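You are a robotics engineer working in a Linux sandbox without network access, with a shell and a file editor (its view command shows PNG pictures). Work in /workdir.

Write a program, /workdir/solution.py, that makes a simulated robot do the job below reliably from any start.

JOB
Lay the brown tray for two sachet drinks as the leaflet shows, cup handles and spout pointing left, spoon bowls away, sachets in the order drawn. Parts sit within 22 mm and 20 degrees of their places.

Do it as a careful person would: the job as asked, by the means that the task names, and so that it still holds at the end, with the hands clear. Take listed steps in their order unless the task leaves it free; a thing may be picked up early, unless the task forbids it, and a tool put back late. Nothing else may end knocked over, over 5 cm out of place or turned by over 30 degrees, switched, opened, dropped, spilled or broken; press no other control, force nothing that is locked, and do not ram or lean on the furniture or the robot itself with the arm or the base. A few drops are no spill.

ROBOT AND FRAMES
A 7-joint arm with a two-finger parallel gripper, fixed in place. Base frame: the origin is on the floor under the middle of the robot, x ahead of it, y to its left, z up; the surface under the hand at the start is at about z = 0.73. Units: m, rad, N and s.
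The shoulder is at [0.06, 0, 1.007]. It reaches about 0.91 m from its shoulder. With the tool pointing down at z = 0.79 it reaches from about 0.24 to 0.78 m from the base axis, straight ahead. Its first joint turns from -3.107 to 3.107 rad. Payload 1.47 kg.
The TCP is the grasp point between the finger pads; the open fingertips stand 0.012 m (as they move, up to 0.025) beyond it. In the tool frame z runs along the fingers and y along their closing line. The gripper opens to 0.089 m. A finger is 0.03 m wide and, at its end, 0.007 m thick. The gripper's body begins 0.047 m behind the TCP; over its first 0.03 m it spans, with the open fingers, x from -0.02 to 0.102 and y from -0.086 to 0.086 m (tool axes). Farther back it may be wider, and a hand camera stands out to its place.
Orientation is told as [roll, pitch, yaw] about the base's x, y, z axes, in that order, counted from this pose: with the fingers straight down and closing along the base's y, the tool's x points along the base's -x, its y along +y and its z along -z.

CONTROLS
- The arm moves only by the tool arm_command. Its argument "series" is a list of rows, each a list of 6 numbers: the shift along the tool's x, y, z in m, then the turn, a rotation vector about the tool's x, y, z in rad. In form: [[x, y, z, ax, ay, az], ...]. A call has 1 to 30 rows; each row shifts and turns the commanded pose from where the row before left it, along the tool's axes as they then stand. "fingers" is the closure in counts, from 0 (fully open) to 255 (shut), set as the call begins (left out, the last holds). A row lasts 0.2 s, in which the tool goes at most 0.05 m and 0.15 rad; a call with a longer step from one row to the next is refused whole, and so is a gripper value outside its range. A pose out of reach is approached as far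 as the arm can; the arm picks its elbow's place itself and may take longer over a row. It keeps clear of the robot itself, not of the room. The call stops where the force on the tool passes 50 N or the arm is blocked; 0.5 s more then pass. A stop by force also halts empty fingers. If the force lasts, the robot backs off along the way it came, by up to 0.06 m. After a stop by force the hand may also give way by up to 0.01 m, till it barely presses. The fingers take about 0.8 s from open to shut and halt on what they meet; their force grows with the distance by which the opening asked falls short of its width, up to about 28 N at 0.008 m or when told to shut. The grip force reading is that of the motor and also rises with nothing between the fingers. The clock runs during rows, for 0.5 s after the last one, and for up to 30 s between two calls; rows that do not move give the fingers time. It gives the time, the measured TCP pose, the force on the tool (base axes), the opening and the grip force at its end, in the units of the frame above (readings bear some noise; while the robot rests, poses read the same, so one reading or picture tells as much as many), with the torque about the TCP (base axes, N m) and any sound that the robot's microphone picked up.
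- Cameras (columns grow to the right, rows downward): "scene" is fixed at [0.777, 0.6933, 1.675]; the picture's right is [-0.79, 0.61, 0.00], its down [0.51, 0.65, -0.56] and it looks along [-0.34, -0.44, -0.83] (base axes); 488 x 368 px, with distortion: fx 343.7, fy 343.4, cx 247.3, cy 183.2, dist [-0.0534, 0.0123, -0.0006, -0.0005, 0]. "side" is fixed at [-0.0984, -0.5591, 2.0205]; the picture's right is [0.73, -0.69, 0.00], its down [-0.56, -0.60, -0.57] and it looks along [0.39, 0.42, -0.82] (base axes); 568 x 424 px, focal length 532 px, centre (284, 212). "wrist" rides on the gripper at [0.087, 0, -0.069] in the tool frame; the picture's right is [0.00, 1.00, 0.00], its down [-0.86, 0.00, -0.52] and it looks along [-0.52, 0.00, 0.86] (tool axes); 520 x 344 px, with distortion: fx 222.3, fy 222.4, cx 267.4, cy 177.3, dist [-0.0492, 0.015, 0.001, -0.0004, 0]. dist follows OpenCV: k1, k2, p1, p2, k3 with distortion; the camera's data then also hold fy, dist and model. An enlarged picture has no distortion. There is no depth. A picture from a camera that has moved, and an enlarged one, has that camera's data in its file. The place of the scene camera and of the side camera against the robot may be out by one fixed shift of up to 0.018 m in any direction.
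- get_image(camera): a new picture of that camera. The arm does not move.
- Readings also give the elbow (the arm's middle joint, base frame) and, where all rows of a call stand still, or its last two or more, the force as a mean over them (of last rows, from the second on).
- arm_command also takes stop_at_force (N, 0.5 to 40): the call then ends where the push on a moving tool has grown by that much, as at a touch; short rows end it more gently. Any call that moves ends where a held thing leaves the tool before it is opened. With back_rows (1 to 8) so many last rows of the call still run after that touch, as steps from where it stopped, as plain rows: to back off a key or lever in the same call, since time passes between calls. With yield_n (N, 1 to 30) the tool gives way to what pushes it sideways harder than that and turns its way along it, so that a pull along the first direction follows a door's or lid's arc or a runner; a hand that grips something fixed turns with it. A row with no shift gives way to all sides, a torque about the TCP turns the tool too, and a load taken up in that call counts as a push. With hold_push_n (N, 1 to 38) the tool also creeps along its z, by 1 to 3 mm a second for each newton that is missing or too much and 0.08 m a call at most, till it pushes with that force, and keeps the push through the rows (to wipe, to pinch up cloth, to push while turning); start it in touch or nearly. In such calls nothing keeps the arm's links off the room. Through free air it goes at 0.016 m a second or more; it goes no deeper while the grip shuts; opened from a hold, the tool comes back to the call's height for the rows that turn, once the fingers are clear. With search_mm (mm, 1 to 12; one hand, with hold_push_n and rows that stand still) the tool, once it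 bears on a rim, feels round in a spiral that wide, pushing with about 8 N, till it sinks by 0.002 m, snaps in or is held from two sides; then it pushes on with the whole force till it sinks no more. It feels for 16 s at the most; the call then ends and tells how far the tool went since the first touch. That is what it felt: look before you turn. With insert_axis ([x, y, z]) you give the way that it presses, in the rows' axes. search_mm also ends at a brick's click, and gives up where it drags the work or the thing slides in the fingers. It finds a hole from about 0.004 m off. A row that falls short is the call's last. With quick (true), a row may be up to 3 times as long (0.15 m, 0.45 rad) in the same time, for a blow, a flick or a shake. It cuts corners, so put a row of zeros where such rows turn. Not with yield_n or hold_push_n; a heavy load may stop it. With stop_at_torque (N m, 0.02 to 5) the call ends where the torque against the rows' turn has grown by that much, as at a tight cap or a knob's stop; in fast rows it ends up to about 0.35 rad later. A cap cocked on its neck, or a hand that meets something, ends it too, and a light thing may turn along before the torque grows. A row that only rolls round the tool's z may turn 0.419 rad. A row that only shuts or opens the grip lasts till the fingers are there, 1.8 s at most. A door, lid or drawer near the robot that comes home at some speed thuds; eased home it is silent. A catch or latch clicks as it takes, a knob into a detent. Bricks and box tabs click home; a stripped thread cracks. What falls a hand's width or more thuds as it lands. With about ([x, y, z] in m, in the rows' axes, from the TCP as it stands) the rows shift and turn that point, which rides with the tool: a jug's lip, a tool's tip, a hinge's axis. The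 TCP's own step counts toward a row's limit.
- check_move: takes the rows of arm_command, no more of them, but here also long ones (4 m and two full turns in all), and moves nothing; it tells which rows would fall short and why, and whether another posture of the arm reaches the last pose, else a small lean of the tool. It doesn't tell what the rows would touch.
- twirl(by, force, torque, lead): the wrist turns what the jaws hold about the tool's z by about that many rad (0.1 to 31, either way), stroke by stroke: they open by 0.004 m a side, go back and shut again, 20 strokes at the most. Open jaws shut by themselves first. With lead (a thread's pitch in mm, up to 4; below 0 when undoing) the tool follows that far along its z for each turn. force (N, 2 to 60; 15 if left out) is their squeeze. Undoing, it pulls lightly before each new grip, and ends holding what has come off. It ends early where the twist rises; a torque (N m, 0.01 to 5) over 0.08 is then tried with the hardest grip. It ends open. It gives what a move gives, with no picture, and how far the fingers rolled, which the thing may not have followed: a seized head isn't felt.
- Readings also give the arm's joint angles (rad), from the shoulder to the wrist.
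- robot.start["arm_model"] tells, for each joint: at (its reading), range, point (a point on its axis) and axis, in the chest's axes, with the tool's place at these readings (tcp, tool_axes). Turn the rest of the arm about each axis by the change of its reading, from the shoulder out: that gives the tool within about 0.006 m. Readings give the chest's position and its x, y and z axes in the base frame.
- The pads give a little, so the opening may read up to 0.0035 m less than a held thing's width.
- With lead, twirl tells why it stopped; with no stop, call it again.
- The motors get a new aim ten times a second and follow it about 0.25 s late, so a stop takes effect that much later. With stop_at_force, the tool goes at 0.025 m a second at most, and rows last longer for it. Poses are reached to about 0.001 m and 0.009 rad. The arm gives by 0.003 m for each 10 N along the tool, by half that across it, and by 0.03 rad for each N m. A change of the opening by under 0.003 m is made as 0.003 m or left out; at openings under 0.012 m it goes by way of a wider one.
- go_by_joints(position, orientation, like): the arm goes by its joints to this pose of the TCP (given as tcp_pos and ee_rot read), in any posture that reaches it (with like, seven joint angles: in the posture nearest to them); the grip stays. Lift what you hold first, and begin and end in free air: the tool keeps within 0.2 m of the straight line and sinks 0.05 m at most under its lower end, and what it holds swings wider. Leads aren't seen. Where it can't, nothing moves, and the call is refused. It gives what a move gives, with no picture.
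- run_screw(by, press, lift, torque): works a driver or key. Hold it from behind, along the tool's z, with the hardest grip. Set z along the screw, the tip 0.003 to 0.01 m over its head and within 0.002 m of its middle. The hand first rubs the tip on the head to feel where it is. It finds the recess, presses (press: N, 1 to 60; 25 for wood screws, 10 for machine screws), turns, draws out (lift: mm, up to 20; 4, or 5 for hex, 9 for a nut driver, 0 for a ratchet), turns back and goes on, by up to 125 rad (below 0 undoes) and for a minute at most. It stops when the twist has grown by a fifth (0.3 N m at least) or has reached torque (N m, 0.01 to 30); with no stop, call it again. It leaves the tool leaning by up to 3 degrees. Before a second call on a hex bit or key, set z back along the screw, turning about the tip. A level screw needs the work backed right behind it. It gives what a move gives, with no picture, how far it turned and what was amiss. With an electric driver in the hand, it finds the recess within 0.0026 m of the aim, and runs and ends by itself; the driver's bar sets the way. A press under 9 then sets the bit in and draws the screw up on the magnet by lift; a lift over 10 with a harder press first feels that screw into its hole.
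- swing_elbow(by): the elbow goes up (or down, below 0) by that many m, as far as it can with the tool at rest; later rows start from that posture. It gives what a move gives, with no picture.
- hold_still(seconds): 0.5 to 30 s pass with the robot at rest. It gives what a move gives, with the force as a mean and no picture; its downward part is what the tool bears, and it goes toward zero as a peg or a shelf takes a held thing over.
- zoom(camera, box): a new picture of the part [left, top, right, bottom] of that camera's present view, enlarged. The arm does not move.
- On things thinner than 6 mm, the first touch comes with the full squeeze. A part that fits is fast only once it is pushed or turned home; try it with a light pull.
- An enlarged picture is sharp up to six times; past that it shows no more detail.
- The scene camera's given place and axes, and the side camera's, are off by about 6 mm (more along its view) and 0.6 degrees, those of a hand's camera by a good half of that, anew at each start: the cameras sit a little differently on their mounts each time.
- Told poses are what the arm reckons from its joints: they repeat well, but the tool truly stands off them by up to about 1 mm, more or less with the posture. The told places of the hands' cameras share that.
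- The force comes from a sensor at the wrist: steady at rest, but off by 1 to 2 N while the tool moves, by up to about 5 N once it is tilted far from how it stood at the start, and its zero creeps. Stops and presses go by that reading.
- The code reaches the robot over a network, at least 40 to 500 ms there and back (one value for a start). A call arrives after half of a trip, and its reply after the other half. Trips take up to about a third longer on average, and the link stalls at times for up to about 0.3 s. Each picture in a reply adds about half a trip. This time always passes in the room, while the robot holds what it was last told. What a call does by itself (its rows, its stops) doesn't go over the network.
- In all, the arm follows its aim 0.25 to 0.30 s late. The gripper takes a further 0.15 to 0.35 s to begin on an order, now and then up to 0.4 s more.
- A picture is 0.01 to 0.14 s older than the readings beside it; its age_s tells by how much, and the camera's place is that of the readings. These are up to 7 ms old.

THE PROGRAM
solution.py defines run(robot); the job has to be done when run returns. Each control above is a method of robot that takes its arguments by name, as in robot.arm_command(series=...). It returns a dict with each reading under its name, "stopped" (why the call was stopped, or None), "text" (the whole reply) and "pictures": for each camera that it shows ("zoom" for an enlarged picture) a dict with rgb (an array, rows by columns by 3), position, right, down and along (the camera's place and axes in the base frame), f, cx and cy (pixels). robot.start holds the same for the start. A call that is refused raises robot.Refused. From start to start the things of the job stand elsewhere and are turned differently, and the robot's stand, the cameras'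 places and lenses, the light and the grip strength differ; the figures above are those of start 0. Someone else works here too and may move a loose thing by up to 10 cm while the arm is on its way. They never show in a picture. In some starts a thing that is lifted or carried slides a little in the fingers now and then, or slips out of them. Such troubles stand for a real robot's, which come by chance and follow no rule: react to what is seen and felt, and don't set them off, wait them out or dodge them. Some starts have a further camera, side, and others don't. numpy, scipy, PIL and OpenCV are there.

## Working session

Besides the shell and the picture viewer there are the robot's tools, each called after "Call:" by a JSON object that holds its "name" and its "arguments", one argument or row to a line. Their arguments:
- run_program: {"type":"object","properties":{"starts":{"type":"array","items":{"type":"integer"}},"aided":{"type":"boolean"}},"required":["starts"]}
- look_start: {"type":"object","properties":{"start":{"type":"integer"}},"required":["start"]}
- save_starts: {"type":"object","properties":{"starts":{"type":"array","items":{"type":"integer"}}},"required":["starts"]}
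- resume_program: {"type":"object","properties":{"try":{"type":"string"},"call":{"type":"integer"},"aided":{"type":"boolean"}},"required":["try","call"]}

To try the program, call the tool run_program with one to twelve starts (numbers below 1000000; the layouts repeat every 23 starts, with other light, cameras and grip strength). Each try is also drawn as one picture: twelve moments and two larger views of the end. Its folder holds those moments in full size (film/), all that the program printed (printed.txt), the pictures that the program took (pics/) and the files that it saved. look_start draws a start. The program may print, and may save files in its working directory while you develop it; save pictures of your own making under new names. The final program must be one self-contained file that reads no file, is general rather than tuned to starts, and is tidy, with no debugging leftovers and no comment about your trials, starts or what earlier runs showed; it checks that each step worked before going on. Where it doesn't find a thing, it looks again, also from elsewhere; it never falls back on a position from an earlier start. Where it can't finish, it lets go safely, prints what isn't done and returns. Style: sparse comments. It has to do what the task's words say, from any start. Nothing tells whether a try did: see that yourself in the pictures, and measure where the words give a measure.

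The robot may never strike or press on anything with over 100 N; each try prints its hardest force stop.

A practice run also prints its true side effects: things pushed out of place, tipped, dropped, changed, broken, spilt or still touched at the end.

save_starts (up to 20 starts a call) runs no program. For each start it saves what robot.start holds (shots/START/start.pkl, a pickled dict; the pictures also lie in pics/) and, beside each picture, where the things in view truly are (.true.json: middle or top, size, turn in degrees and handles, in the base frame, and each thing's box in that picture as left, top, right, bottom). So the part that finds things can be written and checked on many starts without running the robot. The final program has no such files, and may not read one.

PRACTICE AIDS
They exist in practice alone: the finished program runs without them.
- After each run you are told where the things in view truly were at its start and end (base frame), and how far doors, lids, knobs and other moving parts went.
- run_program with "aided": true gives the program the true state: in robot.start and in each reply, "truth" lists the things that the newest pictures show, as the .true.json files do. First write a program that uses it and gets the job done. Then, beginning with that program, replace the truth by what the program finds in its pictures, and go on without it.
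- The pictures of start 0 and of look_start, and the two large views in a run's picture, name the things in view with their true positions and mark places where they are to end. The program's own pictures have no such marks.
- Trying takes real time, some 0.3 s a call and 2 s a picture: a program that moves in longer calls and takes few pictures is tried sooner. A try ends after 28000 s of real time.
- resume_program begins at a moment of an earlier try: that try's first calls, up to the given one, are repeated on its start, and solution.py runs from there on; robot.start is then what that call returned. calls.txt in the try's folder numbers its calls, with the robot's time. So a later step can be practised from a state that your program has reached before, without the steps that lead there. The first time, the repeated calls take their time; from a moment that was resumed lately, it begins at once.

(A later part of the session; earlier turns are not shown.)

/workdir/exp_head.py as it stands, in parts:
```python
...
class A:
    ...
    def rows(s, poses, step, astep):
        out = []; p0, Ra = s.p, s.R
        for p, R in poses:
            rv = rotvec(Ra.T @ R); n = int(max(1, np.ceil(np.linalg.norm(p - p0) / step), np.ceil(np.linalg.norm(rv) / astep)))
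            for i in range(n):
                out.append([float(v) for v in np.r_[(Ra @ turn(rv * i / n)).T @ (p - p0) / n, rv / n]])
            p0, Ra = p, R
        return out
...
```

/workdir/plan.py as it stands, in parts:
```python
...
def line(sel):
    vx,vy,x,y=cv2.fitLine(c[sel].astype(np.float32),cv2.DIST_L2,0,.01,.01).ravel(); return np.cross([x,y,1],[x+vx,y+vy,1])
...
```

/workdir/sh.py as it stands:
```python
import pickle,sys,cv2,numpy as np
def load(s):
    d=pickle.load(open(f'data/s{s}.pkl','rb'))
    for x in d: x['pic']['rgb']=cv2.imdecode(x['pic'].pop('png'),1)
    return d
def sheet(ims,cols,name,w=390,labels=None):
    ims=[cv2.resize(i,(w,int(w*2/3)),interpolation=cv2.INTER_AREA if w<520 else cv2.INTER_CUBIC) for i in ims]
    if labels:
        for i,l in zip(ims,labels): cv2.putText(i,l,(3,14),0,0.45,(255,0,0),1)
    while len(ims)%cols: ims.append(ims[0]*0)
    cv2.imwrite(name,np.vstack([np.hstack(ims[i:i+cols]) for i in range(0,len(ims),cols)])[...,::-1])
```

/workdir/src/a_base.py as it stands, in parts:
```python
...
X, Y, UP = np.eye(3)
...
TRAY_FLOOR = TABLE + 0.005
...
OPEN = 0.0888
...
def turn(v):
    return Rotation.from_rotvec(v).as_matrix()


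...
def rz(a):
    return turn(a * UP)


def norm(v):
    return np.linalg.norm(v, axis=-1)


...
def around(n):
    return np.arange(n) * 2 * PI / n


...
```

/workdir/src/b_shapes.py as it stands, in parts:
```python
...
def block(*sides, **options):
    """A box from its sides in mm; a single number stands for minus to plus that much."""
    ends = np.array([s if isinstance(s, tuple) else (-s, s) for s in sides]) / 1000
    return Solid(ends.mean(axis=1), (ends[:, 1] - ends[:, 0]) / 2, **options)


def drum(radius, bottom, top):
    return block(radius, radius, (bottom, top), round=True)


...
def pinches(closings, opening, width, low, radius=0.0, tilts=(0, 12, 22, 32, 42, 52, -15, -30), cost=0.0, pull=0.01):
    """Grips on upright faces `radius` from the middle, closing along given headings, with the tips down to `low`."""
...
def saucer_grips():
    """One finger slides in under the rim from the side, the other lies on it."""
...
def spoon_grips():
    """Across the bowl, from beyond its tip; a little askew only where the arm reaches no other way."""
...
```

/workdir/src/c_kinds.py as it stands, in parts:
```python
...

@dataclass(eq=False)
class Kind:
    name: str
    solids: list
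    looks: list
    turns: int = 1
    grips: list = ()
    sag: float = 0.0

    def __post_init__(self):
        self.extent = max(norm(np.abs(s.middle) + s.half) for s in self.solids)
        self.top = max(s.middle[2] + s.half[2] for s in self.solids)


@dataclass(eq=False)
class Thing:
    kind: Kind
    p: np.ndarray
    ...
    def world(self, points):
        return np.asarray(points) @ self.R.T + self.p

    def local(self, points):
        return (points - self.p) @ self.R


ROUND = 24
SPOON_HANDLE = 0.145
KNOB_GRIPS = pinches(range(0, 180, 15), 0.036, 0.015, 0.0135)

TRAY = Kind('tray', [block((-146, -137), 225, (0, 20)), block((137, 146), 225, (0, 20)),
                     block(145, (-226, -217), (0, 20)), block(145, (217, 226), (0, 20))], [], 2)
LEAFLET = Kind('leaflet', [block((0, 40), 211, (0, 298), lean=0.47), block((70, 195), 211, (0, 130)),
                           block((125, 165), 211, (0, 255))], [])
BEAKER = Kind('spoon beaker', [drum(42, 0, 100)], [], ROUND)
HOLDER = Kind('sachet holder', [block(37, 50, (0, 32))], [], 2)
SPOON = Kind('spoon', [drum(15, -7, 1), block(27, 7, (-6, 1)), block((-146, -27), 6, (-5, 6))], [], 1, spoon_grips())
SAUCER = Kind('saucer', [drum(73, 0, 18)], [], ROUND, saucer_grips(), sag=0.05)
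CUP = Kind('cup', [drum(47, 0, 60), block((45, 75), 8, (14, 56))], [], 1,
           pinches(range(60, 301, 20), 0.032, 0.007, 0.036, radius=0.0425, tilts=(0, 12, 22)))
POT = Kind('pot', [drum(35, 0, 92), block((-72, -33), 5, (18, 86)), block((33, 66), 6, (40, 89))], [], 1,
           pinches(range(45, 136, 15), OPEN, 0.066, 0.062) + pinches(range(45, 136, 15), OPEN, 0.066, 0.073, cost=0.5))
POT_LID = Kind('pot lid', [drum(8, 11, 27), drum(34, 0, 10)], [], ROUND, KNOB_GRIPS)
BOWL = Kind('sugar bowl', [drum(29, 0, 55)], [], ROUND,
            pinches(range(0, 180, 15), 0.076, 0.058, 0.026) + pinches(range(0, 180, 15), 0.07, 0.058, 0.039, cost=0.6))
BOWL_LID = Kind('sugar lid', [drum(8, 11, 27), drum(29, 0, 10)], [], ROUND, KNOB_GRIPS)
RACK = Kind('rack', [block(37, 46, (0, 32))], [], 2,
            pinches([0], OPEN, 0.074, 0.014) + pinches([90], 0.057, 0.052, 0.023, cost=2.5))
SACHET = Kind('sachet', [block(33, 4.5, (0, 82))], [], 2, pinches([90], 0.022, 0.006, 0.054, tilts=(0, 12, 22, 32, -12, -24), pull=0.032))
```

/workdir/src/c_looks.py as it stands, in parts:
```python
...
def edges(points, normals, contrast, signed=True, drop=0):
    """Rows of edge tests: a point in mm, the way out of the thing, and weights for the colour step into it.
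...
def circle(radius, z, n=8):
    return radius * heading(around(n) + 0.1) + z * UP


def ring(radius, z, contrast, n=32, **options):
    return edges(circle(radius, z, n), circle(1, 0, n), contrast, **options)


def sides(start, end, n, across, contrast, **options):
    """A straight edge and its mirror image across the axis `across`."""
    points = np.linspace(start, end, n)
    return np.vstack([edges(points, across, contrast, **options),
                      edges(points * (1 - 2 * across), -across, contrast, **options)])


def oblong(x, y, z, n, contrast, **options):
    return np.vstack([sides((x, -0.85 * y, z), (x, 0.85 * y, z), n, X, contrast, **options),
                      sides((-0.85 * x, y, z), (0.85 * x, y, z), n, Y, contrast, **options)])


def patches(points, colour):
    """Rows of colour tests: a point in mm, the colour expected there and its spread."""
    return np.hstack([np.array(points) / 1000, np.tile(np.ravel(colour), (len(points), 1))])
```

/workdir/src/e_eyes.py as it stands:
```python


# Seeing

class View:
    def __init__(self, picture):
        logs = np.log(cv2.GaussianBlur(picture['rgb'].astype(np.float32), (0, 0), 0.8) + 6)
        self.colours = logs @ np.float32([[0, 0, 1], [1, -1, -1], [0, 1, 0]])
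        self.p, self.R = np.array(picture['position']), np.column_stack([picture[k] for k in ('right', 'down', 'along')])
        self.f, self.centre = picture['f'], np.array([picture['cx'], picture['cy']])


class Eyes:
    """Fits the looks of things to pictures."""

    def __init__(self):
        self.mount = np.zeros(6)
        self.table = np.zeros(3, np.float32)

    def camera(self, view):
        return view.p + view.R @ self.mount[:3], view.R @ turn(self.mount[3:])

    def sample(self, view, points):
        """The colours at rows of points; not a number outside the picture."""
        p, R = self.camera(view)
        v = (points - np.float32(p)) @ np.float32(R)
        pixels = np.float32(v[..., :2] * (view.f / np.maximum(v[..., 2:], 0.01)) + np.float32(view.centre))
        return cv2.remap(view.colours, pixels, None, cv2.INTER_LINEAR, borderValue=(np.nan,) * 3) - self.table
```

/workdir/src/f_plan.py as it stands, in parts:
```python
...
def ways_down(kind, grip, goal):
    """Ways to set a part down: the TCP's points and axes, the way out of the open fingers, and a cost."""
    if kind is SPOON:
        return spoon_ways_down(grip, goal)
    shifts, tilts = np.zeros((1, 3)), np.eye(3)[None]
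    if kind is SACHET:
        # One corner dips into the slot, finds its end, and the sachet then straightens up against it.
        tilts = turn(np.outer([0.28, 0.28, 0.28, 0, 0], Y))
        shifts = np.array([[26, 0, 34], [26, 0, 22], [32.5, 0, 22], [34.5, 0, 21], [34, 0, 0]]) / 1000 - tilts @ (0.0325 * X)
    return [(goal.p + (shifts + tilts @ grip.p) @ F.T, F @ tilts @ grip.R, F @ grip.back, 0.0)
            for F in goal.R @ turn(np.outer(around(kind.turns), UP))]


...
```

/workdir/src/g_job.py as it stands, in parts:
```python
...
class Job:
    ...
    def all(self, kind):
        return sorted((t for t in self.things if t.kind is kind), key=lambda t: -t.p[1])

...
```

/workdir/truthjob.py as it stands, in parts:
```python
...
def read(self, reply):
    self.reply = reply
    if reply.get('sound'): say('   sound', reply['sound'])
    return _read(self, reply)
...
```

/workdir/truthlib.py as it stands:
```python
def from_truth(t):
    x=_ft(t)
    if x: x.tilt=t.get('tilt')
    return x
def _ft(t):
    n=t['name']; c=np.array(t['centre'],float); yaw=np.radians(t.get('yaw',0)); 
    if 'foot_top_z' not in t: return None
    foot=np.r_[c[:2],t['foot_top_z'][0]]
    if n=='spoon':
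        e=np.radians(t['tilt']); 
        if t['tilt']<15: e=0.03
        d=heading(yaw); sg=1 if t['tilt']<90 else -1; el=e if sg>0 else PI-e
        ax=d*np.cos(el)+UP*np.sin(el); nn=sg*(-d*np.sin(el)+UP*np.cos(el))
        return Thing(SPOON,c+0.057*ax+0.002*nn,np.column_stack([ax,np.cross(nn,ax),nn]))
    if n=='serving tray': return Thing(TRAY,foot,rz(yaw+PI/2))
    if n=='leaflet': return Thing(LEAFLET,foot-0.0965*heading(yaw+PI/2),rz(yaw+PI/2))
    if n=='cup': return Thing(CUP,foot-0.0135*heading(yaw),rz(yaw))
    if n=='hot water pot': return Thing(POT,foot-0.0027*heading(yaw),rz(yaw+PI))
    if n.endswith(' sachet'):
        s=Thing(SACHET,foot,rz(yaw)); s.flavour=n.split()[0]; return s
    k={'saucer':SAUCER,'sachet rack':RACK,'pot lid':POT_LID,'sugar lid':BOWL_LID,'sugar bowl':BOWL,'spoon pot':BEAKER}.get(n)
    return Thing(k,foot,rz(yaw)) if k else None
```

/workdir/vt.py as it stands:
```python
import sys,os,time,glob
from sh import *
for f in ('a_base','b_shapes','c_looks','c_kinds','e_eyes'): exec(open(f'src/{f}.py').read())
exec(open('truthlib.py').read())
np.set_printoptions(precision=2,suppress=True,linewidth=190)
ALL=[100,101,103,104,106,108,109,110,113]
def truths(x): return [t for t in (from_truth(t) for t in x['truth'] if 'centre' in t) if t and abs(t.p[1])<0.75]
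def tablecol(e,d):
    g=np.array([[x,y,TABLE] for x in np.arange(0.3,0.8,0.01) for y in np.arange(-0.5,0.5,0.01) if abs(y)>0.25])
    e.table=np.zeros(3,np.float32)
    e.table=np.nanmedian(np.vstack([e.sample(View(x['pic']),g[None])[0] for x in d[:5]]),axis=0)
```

```bash
cd /workdir && cat >> vt.py <<'E'
CAL=pickle.load(open('data/cal.pkl','rb'))
def eyes(s):
    e=Eyes(); e.mount,e.table=CAL[s]; return e
def ontray(t,ts):
    tr=[x for x in ts if x.kind is TRAY]
    return bool(tr) and (np.abs(tr[0].local(t.p))[:2]<[0.145,0.225]).all()
E
cat > t1.py <<'E'
exec(open('vt.py').read())
W=(1,0,0)
slots=np.vstack([sides((-28,7.1,32),(28,7.1,32),5,Y,W)+np.r_[0,y,np.zeros(9)] for y in(-.032,0,.032)])
G={'saucer':dict(rim=ring(72.5,17.5,W),c=patches(circle(60,14),[0]*6)),
'cup':dict(out=ring(47,60,W),inn=ring(42,60,W),handle=sides((54,7.5,55),(70,7.5,52),4,Y,W),c=patches(circle(44.5,60),[0]*6),cin=patches(circle(25,20),[0]*6),ch=patches([(56,0,56),(62,0,56),(68,0,54)],[0]*6)),
'pot':dict(out=ring(32.5,92,W),inn=ring(30,92,W),handle=sides((-45,5,80),(-66,5,78),4,Y,W),spout=sides((45,4,66),(61,4,84),4,Y,W),cin=patches(circle(20,92),[0]*6),ch=patches([(-45,0,82),(-55,0,82),(-65,0,80)],[0]*6),cs=patches([(50,0,72),(58,0,84),(61,0,88)],[0]*6)),
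'pot lid':dict(out=ring(34,7.3,W),knob=ring(7.5,27,W),c=patches(circle(23,9),[0]*6),ck=patches(circle(3,27),[0]*6)),
'sugar lid':dict(out=ring(29.1,7.3,W),knob=ring(7.5,27,W),c=patches(circle(19,9),[0]*6)),
'sugar bowl':dict(out=ring(29,55,W),inn=ring(25,55,W),c=patches(circle(27,55),[0]*6),cin=patches(circle(14,55),[0]*6)),
'rack':dict(slots=slots,out=oblong(36.7,46,32,5,W),c=patches([(x,y,32) for x in(-20,0,20) for y in(-16,16)],[0]*6)),
'tray':dict(out=oblong(145,225,18,8,W),c=patches([(x,y,5) for x in(-100,0,100) for y in(-180,-60,60,180)],[0]*6)),
'spoon beaker':dict(out=ring(41.5,100,W),inn=ring(37.5,100,W),c=patches(circle(39.5,100),[0]*6),cin=patches(circle(20,100),[0]*6)),
'spoon':dict(bowl=edges(circle(1,0,24)*[29.5,19,0],circle(1,0,24)*[19,29.5,0],W),handle=sides((-50,3.5,0),(-135,7,0),8,Y,W),c=patches(circle(11,0),[0]*6)),
'leaflet':dict(foot=edges(np.linspace((0,-190,0),(0,190,0),10),-X,W),c=patches([(20,y,40) for y in(-205,-195,10,195,205)],[0]*6)),
}
res={}
for s in ALL:
    d=load(s); e=eyes(s)
    for x in d:
        if x['tag'] not in('locate','spoon','survey'): continue
        v=View(x['pic']); ts=truths(x)
        for t in ts:
            if t.kind.name not in G: continue
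            dv=v.p-t.p
            if t.kind not in(TRAY,LEAFLET) and (norm(dv[:2])>0.35*dv[2] or x['tag']=='survey' and t.kind is not BEAKER): continue
            if t.kind is SAUCER and any(c.kind is CUP and norm(c.p-t.p)<0.03 for c in ts): continue
            if t.kind in(POT,BOWL) and any(c.kind in(POT_LID,BOWL_LID) and norm((c.p-t.p)[:2])<0.02 for c in ts): continue
            for k,g in G[t.kind.name].items():
                P=t.world(g[:,:3])
                if g.shape[1]==9: val=e.sample(v,P[None])[0]
                else: N=g[:,3:6]@t.R.T*0.0015; val=e.sample(v,(P-N)[None])[0]-e.sample(v,(P+N)[None])[0]
                res.setdefault((t.kind.name,k,'tray' if ontray(t,ts) and t.kind is not TRAY else 'table'),[]).append(val)
for k in sorted(res):
    a=np.vstack(res[k]); p=np.nanpercentile(a,[15,50,85],axis=0)
    print('%-12s %-6s %-5s'%k,' '.join('%s %5.2f %5.2f %5.2f |'%(n,*p[:,i]) for i,n in enumerate('lbr')),len(res[k]))
E
python t1.py 2>&1 | grep -v Warn
```

```text
cup          c      table l -0.01  0.18  0.30 | b  0.16  0.17  0.18 | r -0.07 -0.06 -0.05 | 25
cup          c      tray  l  0.13  0.26  0.35 | b  0.16  0.17  0.18 | r -0.06 -0.06 -0.05 | 18
cup          ch     table l  0.05  0.17  0.29 | b  0.16  0.17  0.18 | r -0.07 -0.06 -0.05 | 25
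cup          ch     tray  l  0.12  0.22  0.31 | b  0.15  0.16  0.17 | r -0.06 -0.06 -0.05 | 18
cup          cin    table l -0.63 -0.26  0.11 | b  0.10  0.13  0.19 | r -0.06 -0.04 -0.03 | 25
cup          cin    tray  l -0.55 -0.15  0.22 | b  0.10  0.13  0.19 | r -0.05 -0.04 -0.03 | 18
cup          handle table l  0.03  0.28  0.51 | b  0.05  0.12  0.17 | r -0.05 -0.03 -0.02 | 25
cup          handle tray  l  0.44  0.70  1.62 | b  0.01  0.03  0.13 | r -0.16 -0.01  0.01 | 18
cup          inn    table l -0.42 -0.20 -0.08 | b -0.09 -0.05 -0.03 | r  0.01  0.02  0.03 | 25
cup          inn    tray  l -0.42 -0.20 -0.07 | b -0.06 -0.04 -0.03 | r  0.00  0.01  0.02 | 18
cup          out    table l  0.12  0.24  0.51 | b  0.08  0.14  0.18 | r -0.06 -0.04 -0.03 | 25
cup          out    tray  l  0.18  0.29  0.51 | b  0.01  0.03  0.05 | r -0.02 -0.01  0.00 | 18
leaflet      c      table l  0.20  0.28  0.34 | b  0.27  0.28  0.29 | r -0.08 -0.08 -0.07 | 134
leaflet      foot   table l -0.15  0.00  0.26 | b  0.01  0.13  0.26 | r -0.07 -0.03 -0.00 | 134
pot          ch     table l -1.54 -1.35 -0.99 | b  0.25  0.34  0.36 | r -0.14 -0.11 -0.07 | 9
pot          ch     tray  l -1.28 -1.08 -0.68 | b  0.29  0.34  0.36 | r -0.11 -0.10 -0.07 | 17
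pot          cin    table l -0.95 -0.78 -0.66 | b  0.35  0.37  0.38 | r -0.18 -0.15 -0.13 | 9
pot          cin    tray  l -1.00 -0.79 -0.54 | b  0.34  0.36  0.38 | r -0.16 -0.13 -0.11 | 17
pot          cs     table l -1.08 -0.71 -0.34 | b  0.22  0.30  0.36 | r -0.16 -0.13 -0.08 | 9
pot          cs     tray  l -0.97 -0.83 -0.65 | b  0.28  0.31  0.36 | r -0.17 -0.14 -0.09 | 17
pot          handle table l -1.12 -0.66 -0.09 | b  0.04  0.12  0.24 | r -0.08 -0.04 -0.01 | 9
pot          handle tray  l -0.52 -0.22  0.02 | b  0.07  0.14  0.28 | r -0.24 -0.16 -0.09 | 17
pot          inn    table l -0.61 -0.37 -0.12 | b  0.00  0.07  0.18 | r -0.10 -0.04  0.00 | 9
pot          inn    tray  l -0.79 -0.36  0.08 | b -0.01  0.05  0.14 | r -0.12 -0.04  0.03 | 17
pot          out    table l -0.31 -0.08  0.27 | b  0.16  0.27  0.32 | r -0.14 -0.11 -0.06 | 9
pot          out    tray  l -0.04  0.32  0.63 | b  0.06  0.15  0.22 | r -0.22 -0.14 -0.06 | 17
pot          spout  table l -0.50 -0.31 -0.06 | b  0.02  0.14  0.27 | r -0.11 -0.05 -0.00 | 9
pot          spout  tray  l -0.41  0.00  0.31 | b -0.04  0.13  0.24 | r -0.25 -0.13  0.01 | 17
pot lid      c      table l -0.72 -0.62 -0.51 | b  0.32  0.34  0.36 | r -0.16 -0.13 -0.11 | 13
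pot lid      c      tray  l -0.67 -0.47 -0.22 | b  0.32  0.34  0.37 | r -0.18 -0.14 -0.11 | 9
pot lid      ck     table l -1.42 -1.28 -1.20 | b  0.33  0.35  0.38 | r -0.13 -0.11 -0.10 | 13
pot lid      ck     tray  l -1.19 -1.12 -1.04 | b  0.34  0.36  0.37 | r -0.13 -0.11 -0.10 | 9
pot lid      knob   table l -0.51 -0.38 -0.25 | b -0.05 -0.02  0.02 | r -0.00  0.02  0.05 | 13
pot lid      knob   tray  l -0.52 -0.41 -0.29 | b -0.02  0.00  0.03 | r -0.01  0.02  0.05 | 9
pot lid      out    table l -0.35 -0.15  0.10 | b  0.20  0.27  0.32 | r -0.14 -0.10 -0.07 | 13
pot lid      out    tray  l  0.17  0.49  0.93 | b  0.05  0.15  0.21 | r -0.25 -0.20 -0.07 | 9
rack         c      table l -0.15  0.02  0.13 | b -0.08 -0.07 -0.03 | r  0.07  0.08  0.09 | 9
rack         c      tray  l -1.37 -0.33 -0.12 | b -0.12 -0.10 -0.07 | r  0.08  0.10  0.13 | 36
rack         out    table l -0.11  0.04  0.63 | b -0.06 -0.03  0.01 | r  0.03  0.04  0.06 | 9
rack         out    tray  l  0.35  0.59  0.91 | b -0.16 -0.11 -0.03 | r -0.07 -0.04 -0.01 | 36
rack         slots  table l -0.83 -0.63 -0.42 | b -0.23 -0.15 -0.10 | r  0.03  0.05  0.07 | 9
rack         slots  tray  l -0.82 -0.42  0.03 | b -0.25 -0.09  0.08 | r -0.01  0.03  0.13 | 36
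saucer       c      table l  0.10  0.31  0.49 | b  0.16  0.17  0.20 | r -0.07 -0.06 -0.05 | 20
saucer       c      tray  l  0.22  0.31  0.40 | b  0.15  0.17  0.20 | r -0.06 -0.06 -0.05 | 33
saucer       rim    table l  0.06  0.24  0.56 | b  0.04  0.09  0.17 | r -0.06 -0.03 -0.02 | 20
saucer       rim    tray  l  0.21  0.63  1.21 | b -0.01  0.03  0.09 | r -0.12 -0.05 -0.02 | 33
spoon        bowl   table l -0.79 -0.38  0.01 | b  0.01  0.11  0.26 | r -0.11 -0.04  0.00 | 45
spoon        bowl   tray  l  0.06  0.36  0.81 | b  0.02  0.10  0.20 | r -0.23 -0.14 -0.04 | 68
spoon        c      table l -1.03 -0.84 -0.69 | b  0.24  0.30  0.36 | r -0.16 -0.12 -0.07 | 45
spoon        c      tray  l -0.54 -0.08  0.35 | b  0.34  0.35  0.37 | r -0.14 -0.12 -0.11 | 68
spoon        handle table l  0.01  0.51  1.08 | b -0.38 -0.19 -0.00 | r -0.04  0.04  0.12 | 45
spoon        handle tray  l  0.16  0.69  1.06 | b  0.03  0.11  0.21 | r -0.22 -0.14 -0.04 | 68
spoon beaker c      table l -0.81 -0.44 -0.28 | b -0.12 -0.08 -0.01 | r  0.01  0.03  0.05 | 33
spoon beaker cin    table l -2.81 -2.67 -1.96 | b -0.06  0.21  0.31 | r -0.06  0.03  0.14 | 33
spoon beaker inn    table l -0.41 -0.15  0.11 | b -0.07  0.01  0.08 | r -0.01  0.01  0.04 | 33
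spoon beaker out    table l -0.24 -0.06  0.09 | b -0.09 -0.04  0.00 | r  0.01  0.02  0.05 | 33
sugar bowl   c      table l -0.48 -0.40 -0.34 | b  0.74  0.80  0.83 | r -0.54 -0.46 -0.37 | 12
sugar bowl   c      tray  l -0.59 -0.48 -0.40 | b  0.80  0.82  0.84 | r -0.57 -0.52 -0.45 | 8
sugar bowl   cin    table l -1.78 -1.47 -0.92 | b  0.62  0.72  0.95 | r -0.62 -0.30 -0.21 | 12
sugar bowl   cin    tray  l -1.69 -1.58 -1.03 | b  0.62  0.69  0.78 | r -0.40 -0.26 -0.21 | 8
sugar bowl   inn    table l -1.04 -0.67 -0.28 | b -0.00  0.09  0.22 | r -0.46 -0.30 -0.13 | 12
sugar bowl   inn    tray  l -0.89 -0.75 -0.25 | b  0.07  0.12  0.17 | r -0.43 -0.30 -0.20 | 8
sugar bowl   out    table l -0.47 -0.38  0.05 | b  0.51  0.64  0.69 | r -0.45 -0.38 -0.28 | 12
sugar bowl   out    tray  l  0.26  0.40  0.87 | b  0.26  0.49  0.60 | r -0.60 -0.54 -0.42 | 8
sugar lid    c      table l -0.44 -0.31  0.10 | b  0.58  0.82  0.87 | r -0.63 -0.51 -0.23 | 13
sugar lid    c      tray  l -0.55 -0.43 -0.15 | b  0.66  0.81  0.86 | r -0.60 -0.52 -0.28 | 14
sugar lid    knob   table l -0.28  0.01  0.36 | b -0.03  0.04  0.20 | r -0.24 -0.07  0.05 | 13
sugar lid    knob   tray  l -0.08  0.09  0.37 | b -0.03  0.01  0.06 | r -0.11 -0.02  0.06 | 14
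sugar lid    out    table l -0.39 -0.28 -0.09 | b  0.44  0.60  0.74 | r -0.51 -0.38 -0.22 | 13
sugar lid    out    tray  l  0.29  0.50  0.86 | b  0.08  0.25  0.46 | r -0.51 -0.34 -0.20 | 14
tray         c      table l -0.97 -0.59  0.03 | b  0.03  0.15  0.34 | r -0.11  0.09  0.18 | 313
tray         out    table l -0.53 -0.30  0.03 | b -0.02  0.03  0.11 | r  0.04  0.09  0.15 | 313
```

```bash
cd /workdir && cat >> vt.py <<'E'
def rect(e,x,P):
    v=View(x['pic']); p,R=e.camera(v); q=(P-p)@R; uv=(q[...,:2]/q[...,2:]*v.f+v.centre).astype(np.float32)
    return cv2.remap(x['pic']['rgb'],uv,None,cv2.INTER_CUBIC)
E
cat > t1.py <<'E'
exec(open('vt.py').read())
ims=[];cols={}
for s in ALL:
    d=load(s); e=eyes(s); x=[x for x in d if x['tag']=='flavour'][0]
    for t in truths(x):
        if t.kind is not SACHET: continue
        u,v=np.meshgrid(np.arange(-40,40,0.33)/1e3,np.arange(90,10,-0.33)/1e3)
        if s in(100,103): ims.append(rect(e,x,t.world(np.stack([u,0*u,v],-1))))
        for k,pts in dict(top=[(a,0,77) for a in(-22,-11,0,11,22)],side=[(a,0,z) for a in(-26,26) for z in(45,55,65)],rim=[(a,0,81.3) for a in(-22,-11,0,11,22)]).items():
            cols.setdefault((t.flavour,k),[]).append(e.sample(View(x['pic']),t.world(np.array(pts)/1e3)[None])[0])
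for k in sorted(cols):
    a=np.vstack(cols[k]); p=np.nanpercentile(a,[15,50,85],axis=0)
    print('%-12s %-6s'%k,' '.join('%s %5.2f %5.2f %5.2f |'%(n,*p[:,i]) for i,n in enumerate('lbr')))
top=np.hstack(ims); rows=[top]
d=load(103); e=eyes(103)
for x in [x for x in d if x['tag'] in('locate','second') and x['step']=='left spoon'][:2]:
    t=min([t for t in truths(x) if t.kind is SPOON],key=lambda t:-t.p[1]); 
    u,v=np.meshgrid(np.linspace(-160,40,top.shape[1])/1e3,np.linspace(25,-25,top.shape[1]//4)/1e3)
    im=rect(e,x,t.world(np.stack([u,v,0*u],-1)))
    for a in range(-160,41,10): c=int((a+160)/200*top.shape[1]); cv2.line(im,(c,0),(c,25 if a%50 else 60),(255,0,0),1)
    rows.append(im); print(t.p,t.local(np.array(x['pic']['position'])))
cv2.imwrite('pics/t.png',np.vstack(rows)[...,::-1])
E
python t1.py 2>&1 | grep -v Warn
```

```text
berry        rim    l -1.55 -1.02 -0.43 | b -0.25  0.17  0.34 | r -0.03  0.19  0.47 |
berry        side   l -1.85 -1.17 -0.91 | b  0.54  0.68  1.12 | r  0.31  0.38  0.64 |
berry        top    l -0.51 -0.42 -0.27 | b  0.29  0.33  0.37 | r -0.12 -0.09 -0.07 |
lemon        rim    l -1.34 -1.07 -0.66 | b  0.35  0.38  0.41 | r -0.14 -0.12 -0.10 |
lemon        side   l -0.46 -0.25 -0.04 | b -1.47 -1.05 -0.87 | r  0.06  0.08  0.09 |
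lemon        top    l -0.25 -0.04  0.04 | b  0.23  0.28  0.37 | r -0.12 -0.09 -0.07 |
orange       rim    l -0.14 -0.03  0.14 | b  0.01  0.12  0.26 | r -0.07 -0.04  0.00 |
orange       side   l -1.15 -0.71 -0.56 | b -0.84 -0.69 -0.51 | r  0.44  0.49  0.54 |
orange       top    l -0.54 -0.48 -0.42 | b  0.32  0.37  0.38 | r -0.11 -0.08 -0.01 |
[ 0.48 -0.03  0.75] [-0.03  0.    0.31]
[ 0.48 -0.03  0.75] [-0.19 -0.06  0.26]
```

View /workdir/pics/t.png

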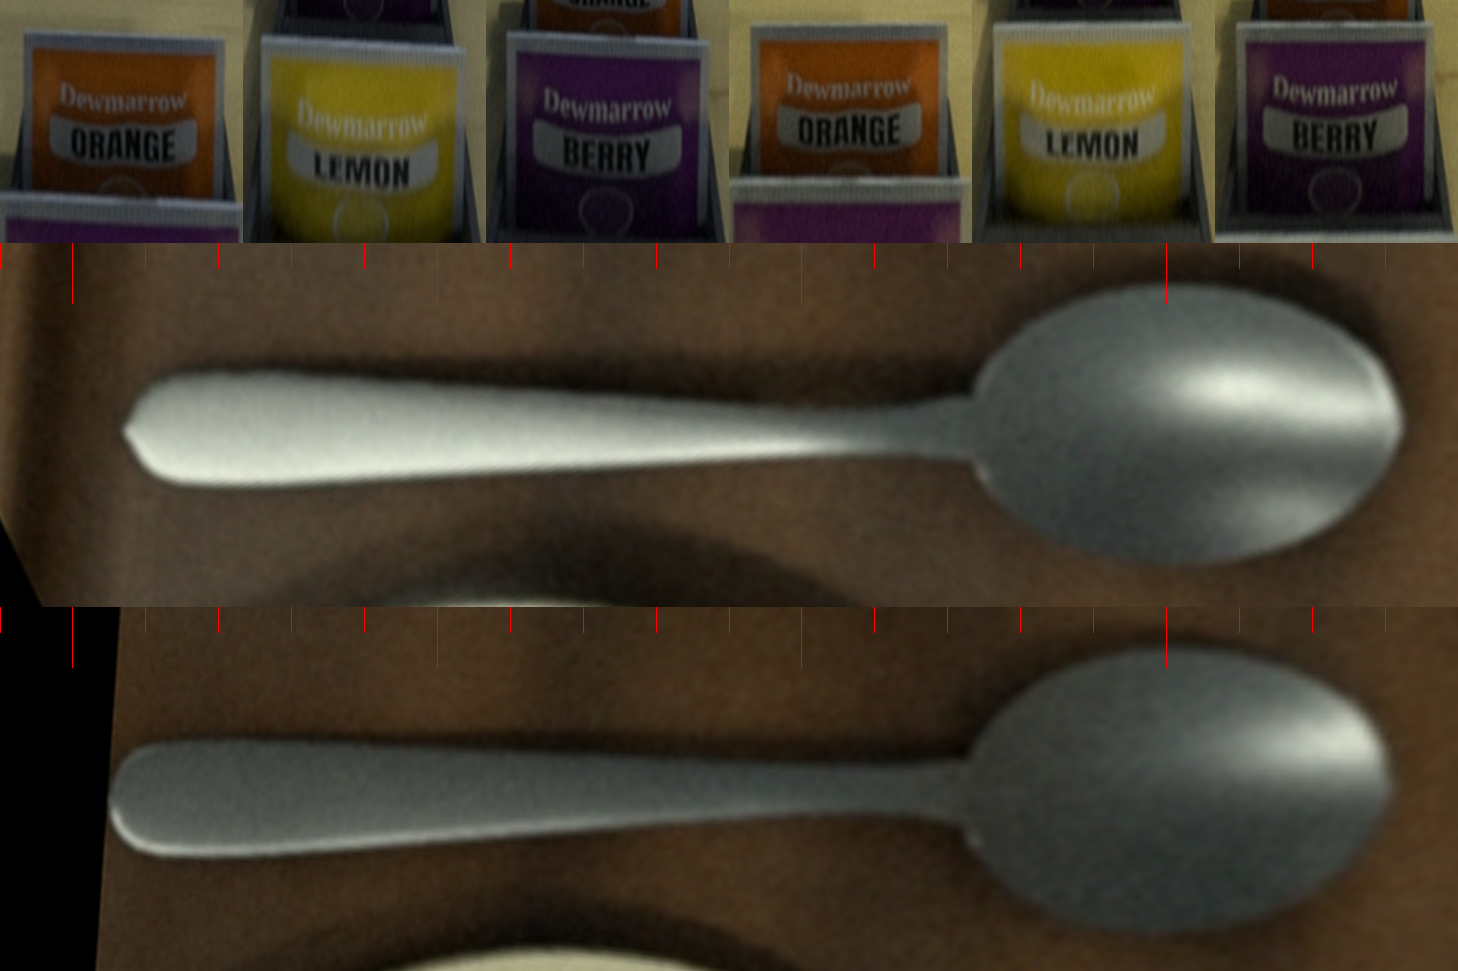

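```bash
cd /workdir && cat >> src/e_eyes.py <<'E'

    def score(self, views, kind, p, R, gap, every=1):
        """For many poses, from 0 to 1: how well the colours, and the steps `gap` to either side of the edges, fit."""
        tests, spots = kind.edges[::every], kind.patches[::every]
        p, axes = np.float32(p)[:, None], np.float32(R).transpose(0, 2, 1)
        points, normals, inner = tests[:, :3] @ axes + p, tests[:, 3:6] @ axes, spots[:, :3] @ axes + p
        fits = []
        for view in views:
            at = points
            if tests[:, 10].any():
                facing = ((np.float32(view.p) - points) * normals).sum(axis=-1) > 0
                at = points - (facing * tests[:, 10])[..., None] * axes[:, 2:]
            step = (self.sample(view, at - gap * normals) - self.sample(view, at + gap * normals)) * tests[:, 6:9]
            step = np.where(tests[:, 9] > 0, step.sum(axis=-1), norm(step))
            off = (self.sample(view, inner) - spots[:, 3:6]) / spots[:, 6:]
            fits.append(np.hstack([step / (1 + np.abs(step)), 1 / (1 + (off ** 2).sum(axis=-1) ** 2)]))
        fit = np.nansum(fits, axis=0) / np.maximum(1, np.isfinite(fits).sum(axis=0))
        return fit[:, :len(tests)].mean(axis=1) * (0.2 + 0.8 * fit[:, len(tests):].mean(axis=1))

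    def refine(self, views, thing, gaps=(0.003, 0.0018, 0.001), loose=False):
        """Climbs to the best fit nearby; the thing slides on its level unless it is `loose`."""
        kind, p, R = thing.kind, thing.p, thing.R
        free = [1, 1, loose, loose, loose, kind.turns != ROUND or loose and R[2, 2] < 0.9]
        moves = np.array(list(itertools.product(*[(0, -1, 1) if f else (0,) for f in free])), float)
        middle = kind.edges[:, :3].mean(axis=0)
        radius = norm(kind.edges[:, :3] - middle).mean()
        for gap, step in [(gap, gap / 2) for gap in gaps] + [(gaps[-1], gaps[-1] / 5)]:
            spins = turn(moves[:, 3:] * step / radius)
            for _ in range(12):
                places = p + R @ middle + step * moves[:, :3] - spins @ R @ middle
                scores = self.score(views, kind, places, spins @ R, gap)
                best = scores.argmax()
                p, R = places[best], spins[best] @ R
                if best == 0:
                    break
        return Thing(kind, p, R, scores[best])

    def search(self, views, kind, p, R, count=3, gap=0.003, **options):
        """The best fits that grow from a great many poses, the best first."""
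        if len(p) > 600:
            chunks = np.array_split(np.arange(len(p)), len(p) // 20000 + 1)
            rough = np.concatenate([self.score(views, kind, p[i], R[i], gap, every=3) for i in chunks])
            keep = np.argsort(-rough)[:np.clip(len(p) // 25, 600, 6000)]
            p, R = p[keep], R[keep]
        scores, found = self.score(views, kind, p, R, gap), []
        while len(found) < count and np.isfinite(scores.max()):
            best = scores.argmax()
            axes = turn(np.outer(around(48 if kind in (CUP, POT) else 1), UP)) @ R[best]
            spun = self.score(views, kind, np.tile(p[best], (len(axes), 1)), axes, gap)
            found.append(self.refine(views, Thing(kind, p[best], axes[spun.argmax()]), **options))
            scores[(norm(p - p[best]) < 0.012) & (R[:, :, 2] @ R[best, :, 2] > 0.9)] = -np.inf
        return sorted(found, key=lambda thing: -thing.score)


def grid(middle, reach, step, axes):
    """Poses on a level around a point: every place within reach with each of the axes."""
    x, y = np.meshgrid(*[np.arange(-r, r + step / 2, step) for r in np.broadcast_to(reach, 2)])
    places = middle + np.column_stack([x.ravel(), y.ravel(), 0 * x.ravel()])
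    return np.repeat(places, len(axes), axis=0), np.tile(np.float32(axes), (len(places), 1, 1))
E
python - <<'E'
s=open('/workdir/src/c_kinds.py').read()
a=s.index("@dataclass(eq=False)\nclass Kind"); b=s.index("@dataclass(eq=False)\nclass Thing")
s=s[:a]+'''@dataclass(eq=False)
class Kind:
    name: str
    turns: int
    solids: list
    edges: list
    patches: list
    grips: list = ()
    sag: float = 0.0

    def __post_init__(self):
        self.edges, self.patches = np.float32(np.vstack(self.edges)), np.float32(np.vstack(self.patches))
        self.extent = max(norm(np.abs(s.middle) + s.half) for s in self.solids)
        self.top = max(s.middle[2] + s.half[2] for s in self.solids)


'''+s[b:s.index("ROUND = 24")]+'''ROUND = 24
SPOON_HANDLE = 0.145
KNOB_GRIPS = pinches(range(0, 180, 15), 0.036, 0.015, 0.0135)

CHINA, PAPER = ((0.15, 0.16, -0.06), (0.9, 0.13, 0.08)), ((0.2, 0.28, -0.08), (0.9, 0.13, 0.08))
STEEL, BLACK = ((-0.5, 0.34, -0.13), (1.1, 0.17, 0.1)), ((-1.25, 0.34, -0.11), (0.7, 0.2, 0.12))
BLUE, DEEP_BLUE = ((-0.35, 0.78, -0.48), (0.6, 0.33, 0.3)), ((-1.5, 0.75, -0.35), (0.8, 0.33, 0.35))
WOOD, BROWN = ((-0.2, -0.08, 0.08), (1.0, 0.16, 0.09)), ((-0.8, 0.12, 0.1), (0.7, 0.3, 0.22))
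GLOOM = ((-2.4, 0.1, 0.0), (1.1, 0.6, 0.4))
FLAVOURS = {'orange': ((-0.6, -0.7, 0.5), (1.2, 0.6, 0.3)), 'lemon': ((-0.2, -1.1, 0.08), (1.2, 0.75, 0.2)),
            'berry': ((-1.2, 0.8, 0.42), (1.2, 0.55, 0.35))}
PALER, GREYER, BLUER, DARKER = (6, 14, -14), (0, 7, -12), (0, 4, -4), (-5, 0, 0)

TRAY = Kind(
    'tray', 2, [block((-146, -137), 225, (0, 20)), block((137, 146), 225, (0, 20)),
                block(145, (-226, -217), (0, 20)), block(145, (217, 226), (0, 20))],
    [oblong(145, 225, 18, 16, (-4, 0, 10))], [patches(circle(1, 0, 12) * [110, 190, 0] + 5 * UP, BROWN)])
LEAFLET = Kind(
    'leaflet', 1, [block((0, 40), 211, (0, 298), lean=0.47), block((70, 195), 211, (0, 130)), block((125, 165), 211, (0, 255))],
    [edges(np.linspace((0, -200, 0), (0, 200, 0), 20), -X, PALER), sides((5, 210, 10), (65, 210, 128), 10, Y, (4, 6, 0))],
    [patches([(25, y, 50) for y in (-206, -194, -4, 194, 206)] + [(2, y, 4) for y in (-150, -50, 50, 150)], PAPER)])
BEAKER = Kind(
    'spoon beaker', ROUND, [drum(42, 0, 100)], [ring(37, 100, (-6, 0, 0)), ring(41.5, 100, (5, 15, 25), signed=False)],
    [patches(circle(17, 85), GLOOM), patches(circle(39.5, 100), WOOD)])
HOLDER = Kind(
    'sachet holder', 2, [block(37, 50, (0, 32))], [oblong(37, 50, 32, 8, (-3, 5, 0), drop=32)],
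    [patches([(x, y, 32) for x in (-34, 34) for y in (-45, -16, 16, 45)] + [(0, -45, 32), (0, 45, 32)], BLACK)])
SPOON = Kind(
    'spoon', 1, [drum(15, -7, 1), block(27, 7, (-6, 1)), block((-146, -27), 6, (-5, 6))],
    [edges(circle(1, 0, 30) * [29.5, 19, 0], circle(1, 0, 30) * [19, 29.5, 0], GREYER),
     sides((-50, 3.3, 0), (-130, 7.6, 0), 9, Y, (3, 6, 10), signed=False)],
    [patches(circle(12, 0), STEEL)], spoon_grips())
SAUCER = Kind(
    'saucer', ROUND, [drum(73, 0, 18)], [ring(72.5, 17.5, PALER, 48)], [patches(circle(62, 14, 12), CHINA)],
    saucer_grips(), sag=0.05)
CUP = Kind(
    'cup', 1, [drum(47, 0, 60), block((45, 75), 8, (14, 56))],
    [ring(47, 60, PALER), ring(42, 60, (-8, -14, 14), 16), sides((53, 7.5, 55), (70, 7.5, 51), 5, Y, (4, 10, -10))],
    [patches(circle(44.5, 60), CHINA), patches([(56, 0, 56), (62, 0, 56), (68, 0, 54)], CHINA)],
    pinches(range(60, 301, 20), 0.032, 0.007, 0.036, radius=0.0425, tilts=(0, 12, 22)))
POT = Kind(
    'pot', 1, [drum(35, 0, 92), block((-72, -33), 5, (18, 86)), block((33, 66), 6, (40, 89))],
    [ring(32.5, 92, GREYER), ring(30, 92, DARKER, 16), sides((-44, 5, 80), (-67, 5, 78), 6, Y, (-2, 6, -8)),
     sides((46, 4, 68), (61, 4, 84), 2, Y, GREYER)],
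    [patches(circle(22, 92), STEEL), patches([(-45, 0, 82), (-55, 0, 82), (-66, 0, 80), (-70, 0, 74)], BLACK)],
    pinches(range(45, 136, 15), OPEN, 0.066, 0.062) + pinches(range(45, 136, 15), OPEN, 0.066, 0.073, cost=0.5))
POT_LID = Kind(
    'pot lid', ROUND, [drum(8, 11, 27), drum(34, 0, 10)], [ring(34, 7.3, GREYER), ring(7.5, 27, DARKER, 10)],
    [patches(circle(24, 9), STEEL), patches(circle(3, 27, 3), BLACK)], KNOB_GRIPS)
BOWL = Kind(
    'sugar bowl', ROUND, [drum(29, 0, 55)], [ring(29, 55, (0, 3, -6)), ring(25, 55, (-3, 0, 3))],
    [patches(circle(27, 55), BLUE), patches(circle(13, 55), DEEP_BLUE)],
    pinches(range(0, 180, 15), 0.076, 0.058, 0.026) + pinches(range(0, 180, 15), 0.07, 0.058, 0.039, cost=0.6))
BOWL_LID = Kind(
    'sugar lid', ROUND, [drum(8, 11, 27), drum(29, 0, 10)], [ring(29.1, 7.3, BLUER, 48)],
    [patches(circle(20, 9), BLUE), patches(circle(11, 10, 5), BLUE)], KNOB_GRIPS)
RACK = Kind(
    'rack', 2, [block(37, 46, (0, 32))],
    [oblong(36.7, 46, 32, 4, (4, 15, 25), signed=False)]
    + [oblong(33.7, 7.1, 32, 4, DARKER) + np.r_[0, y, np.zeros(9)] for y in (-0.032, 0, 0.032)],
    [patches([(x, y, 32) for x in (-24, -8, 8, 24) for y in (-16, 16)], WOOD)],
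    pinches([0], OPEN, 0.074, 0.014) + pinches([90], 0.057, 0.052, 0.023, cost=2.5))
SACHETS = {flavour: Kind(
    f'{flavour} sachet', 2, [block(33, 4.5, (0, 82))],
    [sides((29.2, 0, 42), (29.2, 0, 73), 8, X, towards), edges(np.linspace((-26, 0, 77), (26, 0, 77), 10), UP, towards)],
    [patches([(x, 0, z) for x in (-26, 26) for z in (45, 55, 65)] + [(-12, 0, 71), (12, 0, 71)], FLAVOURS[flavour])],
    pinches([90], 0.022, 0.006, 0.054, tilts=(0, 12, 22, 32, -12, -24), pull=0.032))
    for flavour, towards in (('orange', (0, -3, 4)), ('lemon', (0, -3, 0)), ('berry', (0, 2, 5)))}
'''
open('/workdir/src/c_kinds.py','w').write(s)
s=open('/workdir/truthlib.py').read()
s=s.replace("Thing(SACHET,foot,rz(yaw))","Thing(SACHETS[n.split()[0]],foot,rz(yaw))")
open('/workdir/truthlib.py','w').write(s)
s=open('/workdir/src/f_plan.py').read()
s=s.replace("if kind is SACHET:","if kind in SACHETS.values():")
open('/workdir/src/f_plan.py','w').write(s)
E
cat > t1.py <<'E'
exec(open('vt.py').read())
def K(ed,pt): return Kind('x',1,[drum(1,0,1)],[ed],[patches(pt,STEEL)])
bowl=K(SPOON.edges[:30],circle(12,0))
for s in (100,103,108,110):
    d=load(s); e=eyes(s); i0=[i for i,x in enumerate(d) if x['step']=='rack'][0]
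    ts=[t for t in truths(d[-1]) if t.kind is SPOON]
    for t in ts:
        vs=[]
        for x in d[i0-6:]:
            if x['tag'] in('locate','second') and any(u.kind is SPOON and norm(u.p-t.p)<0.002 for u in truths(x)):
                v=View(x['pic'])
                if e.score([v],SPOON,t.p[None],t.R[None],0.003)[0]>0.3: vs.append(v)
        b=e.refine(vs,Thing(bowl,t.p,t.R),loose=True)
        out=[]
        for x0 in(-36,-50,-70,-90,-110,-128):
            hw=np.interp(-x0,[30,36,50,128],[4.4,3.9,3.3,7.7]); k=K(sides((x0-4,hw,0),(x0+4,hw,0),4,Y,GREYER),[(x0,0,0)])
            yy,zz=np.meshgrid(np.arange(-3,3,0.2),np.arange(-14,10,0.25)); P=b.p+np.c_[0*yy.ravel(),yy.ravel(),zz.ravel()]@rz(t.yaw).T/1e3
            sc=e.score(vs,k,P,np.tile(rz(t.yaw),(len(P),1,1)),0.001); out.append(zz.ravel()[sc.argmax()]+(b.p[2]-TRAY_FLOOR)*1e3)
        print(s,len(vs),'bowl',t.local(b.p)*1e3,'z %.1f'%((b.p[2]-TRAY_FLOOR)*1e3),'n',rz(-t.yaw)@b.R[:,2],'sc %.2f'%b.score,'handle z',np.array(out))
E
time python t1.py 2>&1 | grep -v Warn
```

```text
100 6 bowl [0.84 3.2  1.18] z 11.9 n [0.04 0.08 1.  ] sc 0.46 handle z [13.41 15.66 13.16  9.16 10.66 21.66]
100 10 bowl [0.22 0.9  0.29] z 11.0 n [ 0.02 -0.05  1.  ] sc 0.46 handle z [12.01 13.76 10.01  8.01  8.26  4.76]
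103 6 bowl [ 2.87  0.45 -1.29] z 9.5 n [0.03 0.1  0.99] sc 0.55 handle z [11.01 12.26  9.76  7.51  4.01  3.51]
103 10 bowl [ 2.46  0.99 -1.07] z 9.7 n [-0.02 -0.02  1.  ] sc 0.57 handle z [11.21 12.96  9.96  8.46  5.46  2.71]
108 4 bowl [ 1.65  0.5  -1.75] z 9.0 n [0.   0.13 0.99] sc 0.60 handle z [10.01 13.01 10.51  7.76  4.76  2.51]
108 10 bowl [ 0.7   0.48 -0.72] z 10.0 n [-0.01 -0.03  1.  ] sc 0.61 handle z [11.51 12.51 11.26  9.01  5.76  3.01]
110 6 bowl [3.52 0.3  0.59] z 11.4 n [0.04 0.1  0.99] sc 0.55 handle z [11.66 14.41 11.41 17.66 18.16 18.66]
110 12 bowl [ 2.13 -0.57 -0.66] z 10.1 n [-0.01 -0.08  1.  ] sc 0.55 handle z [11.36 13.86 12.11  9.36  5.61  3.61]
real	0m8.457s
user	0m8.050s
sys	0m0.262s
```

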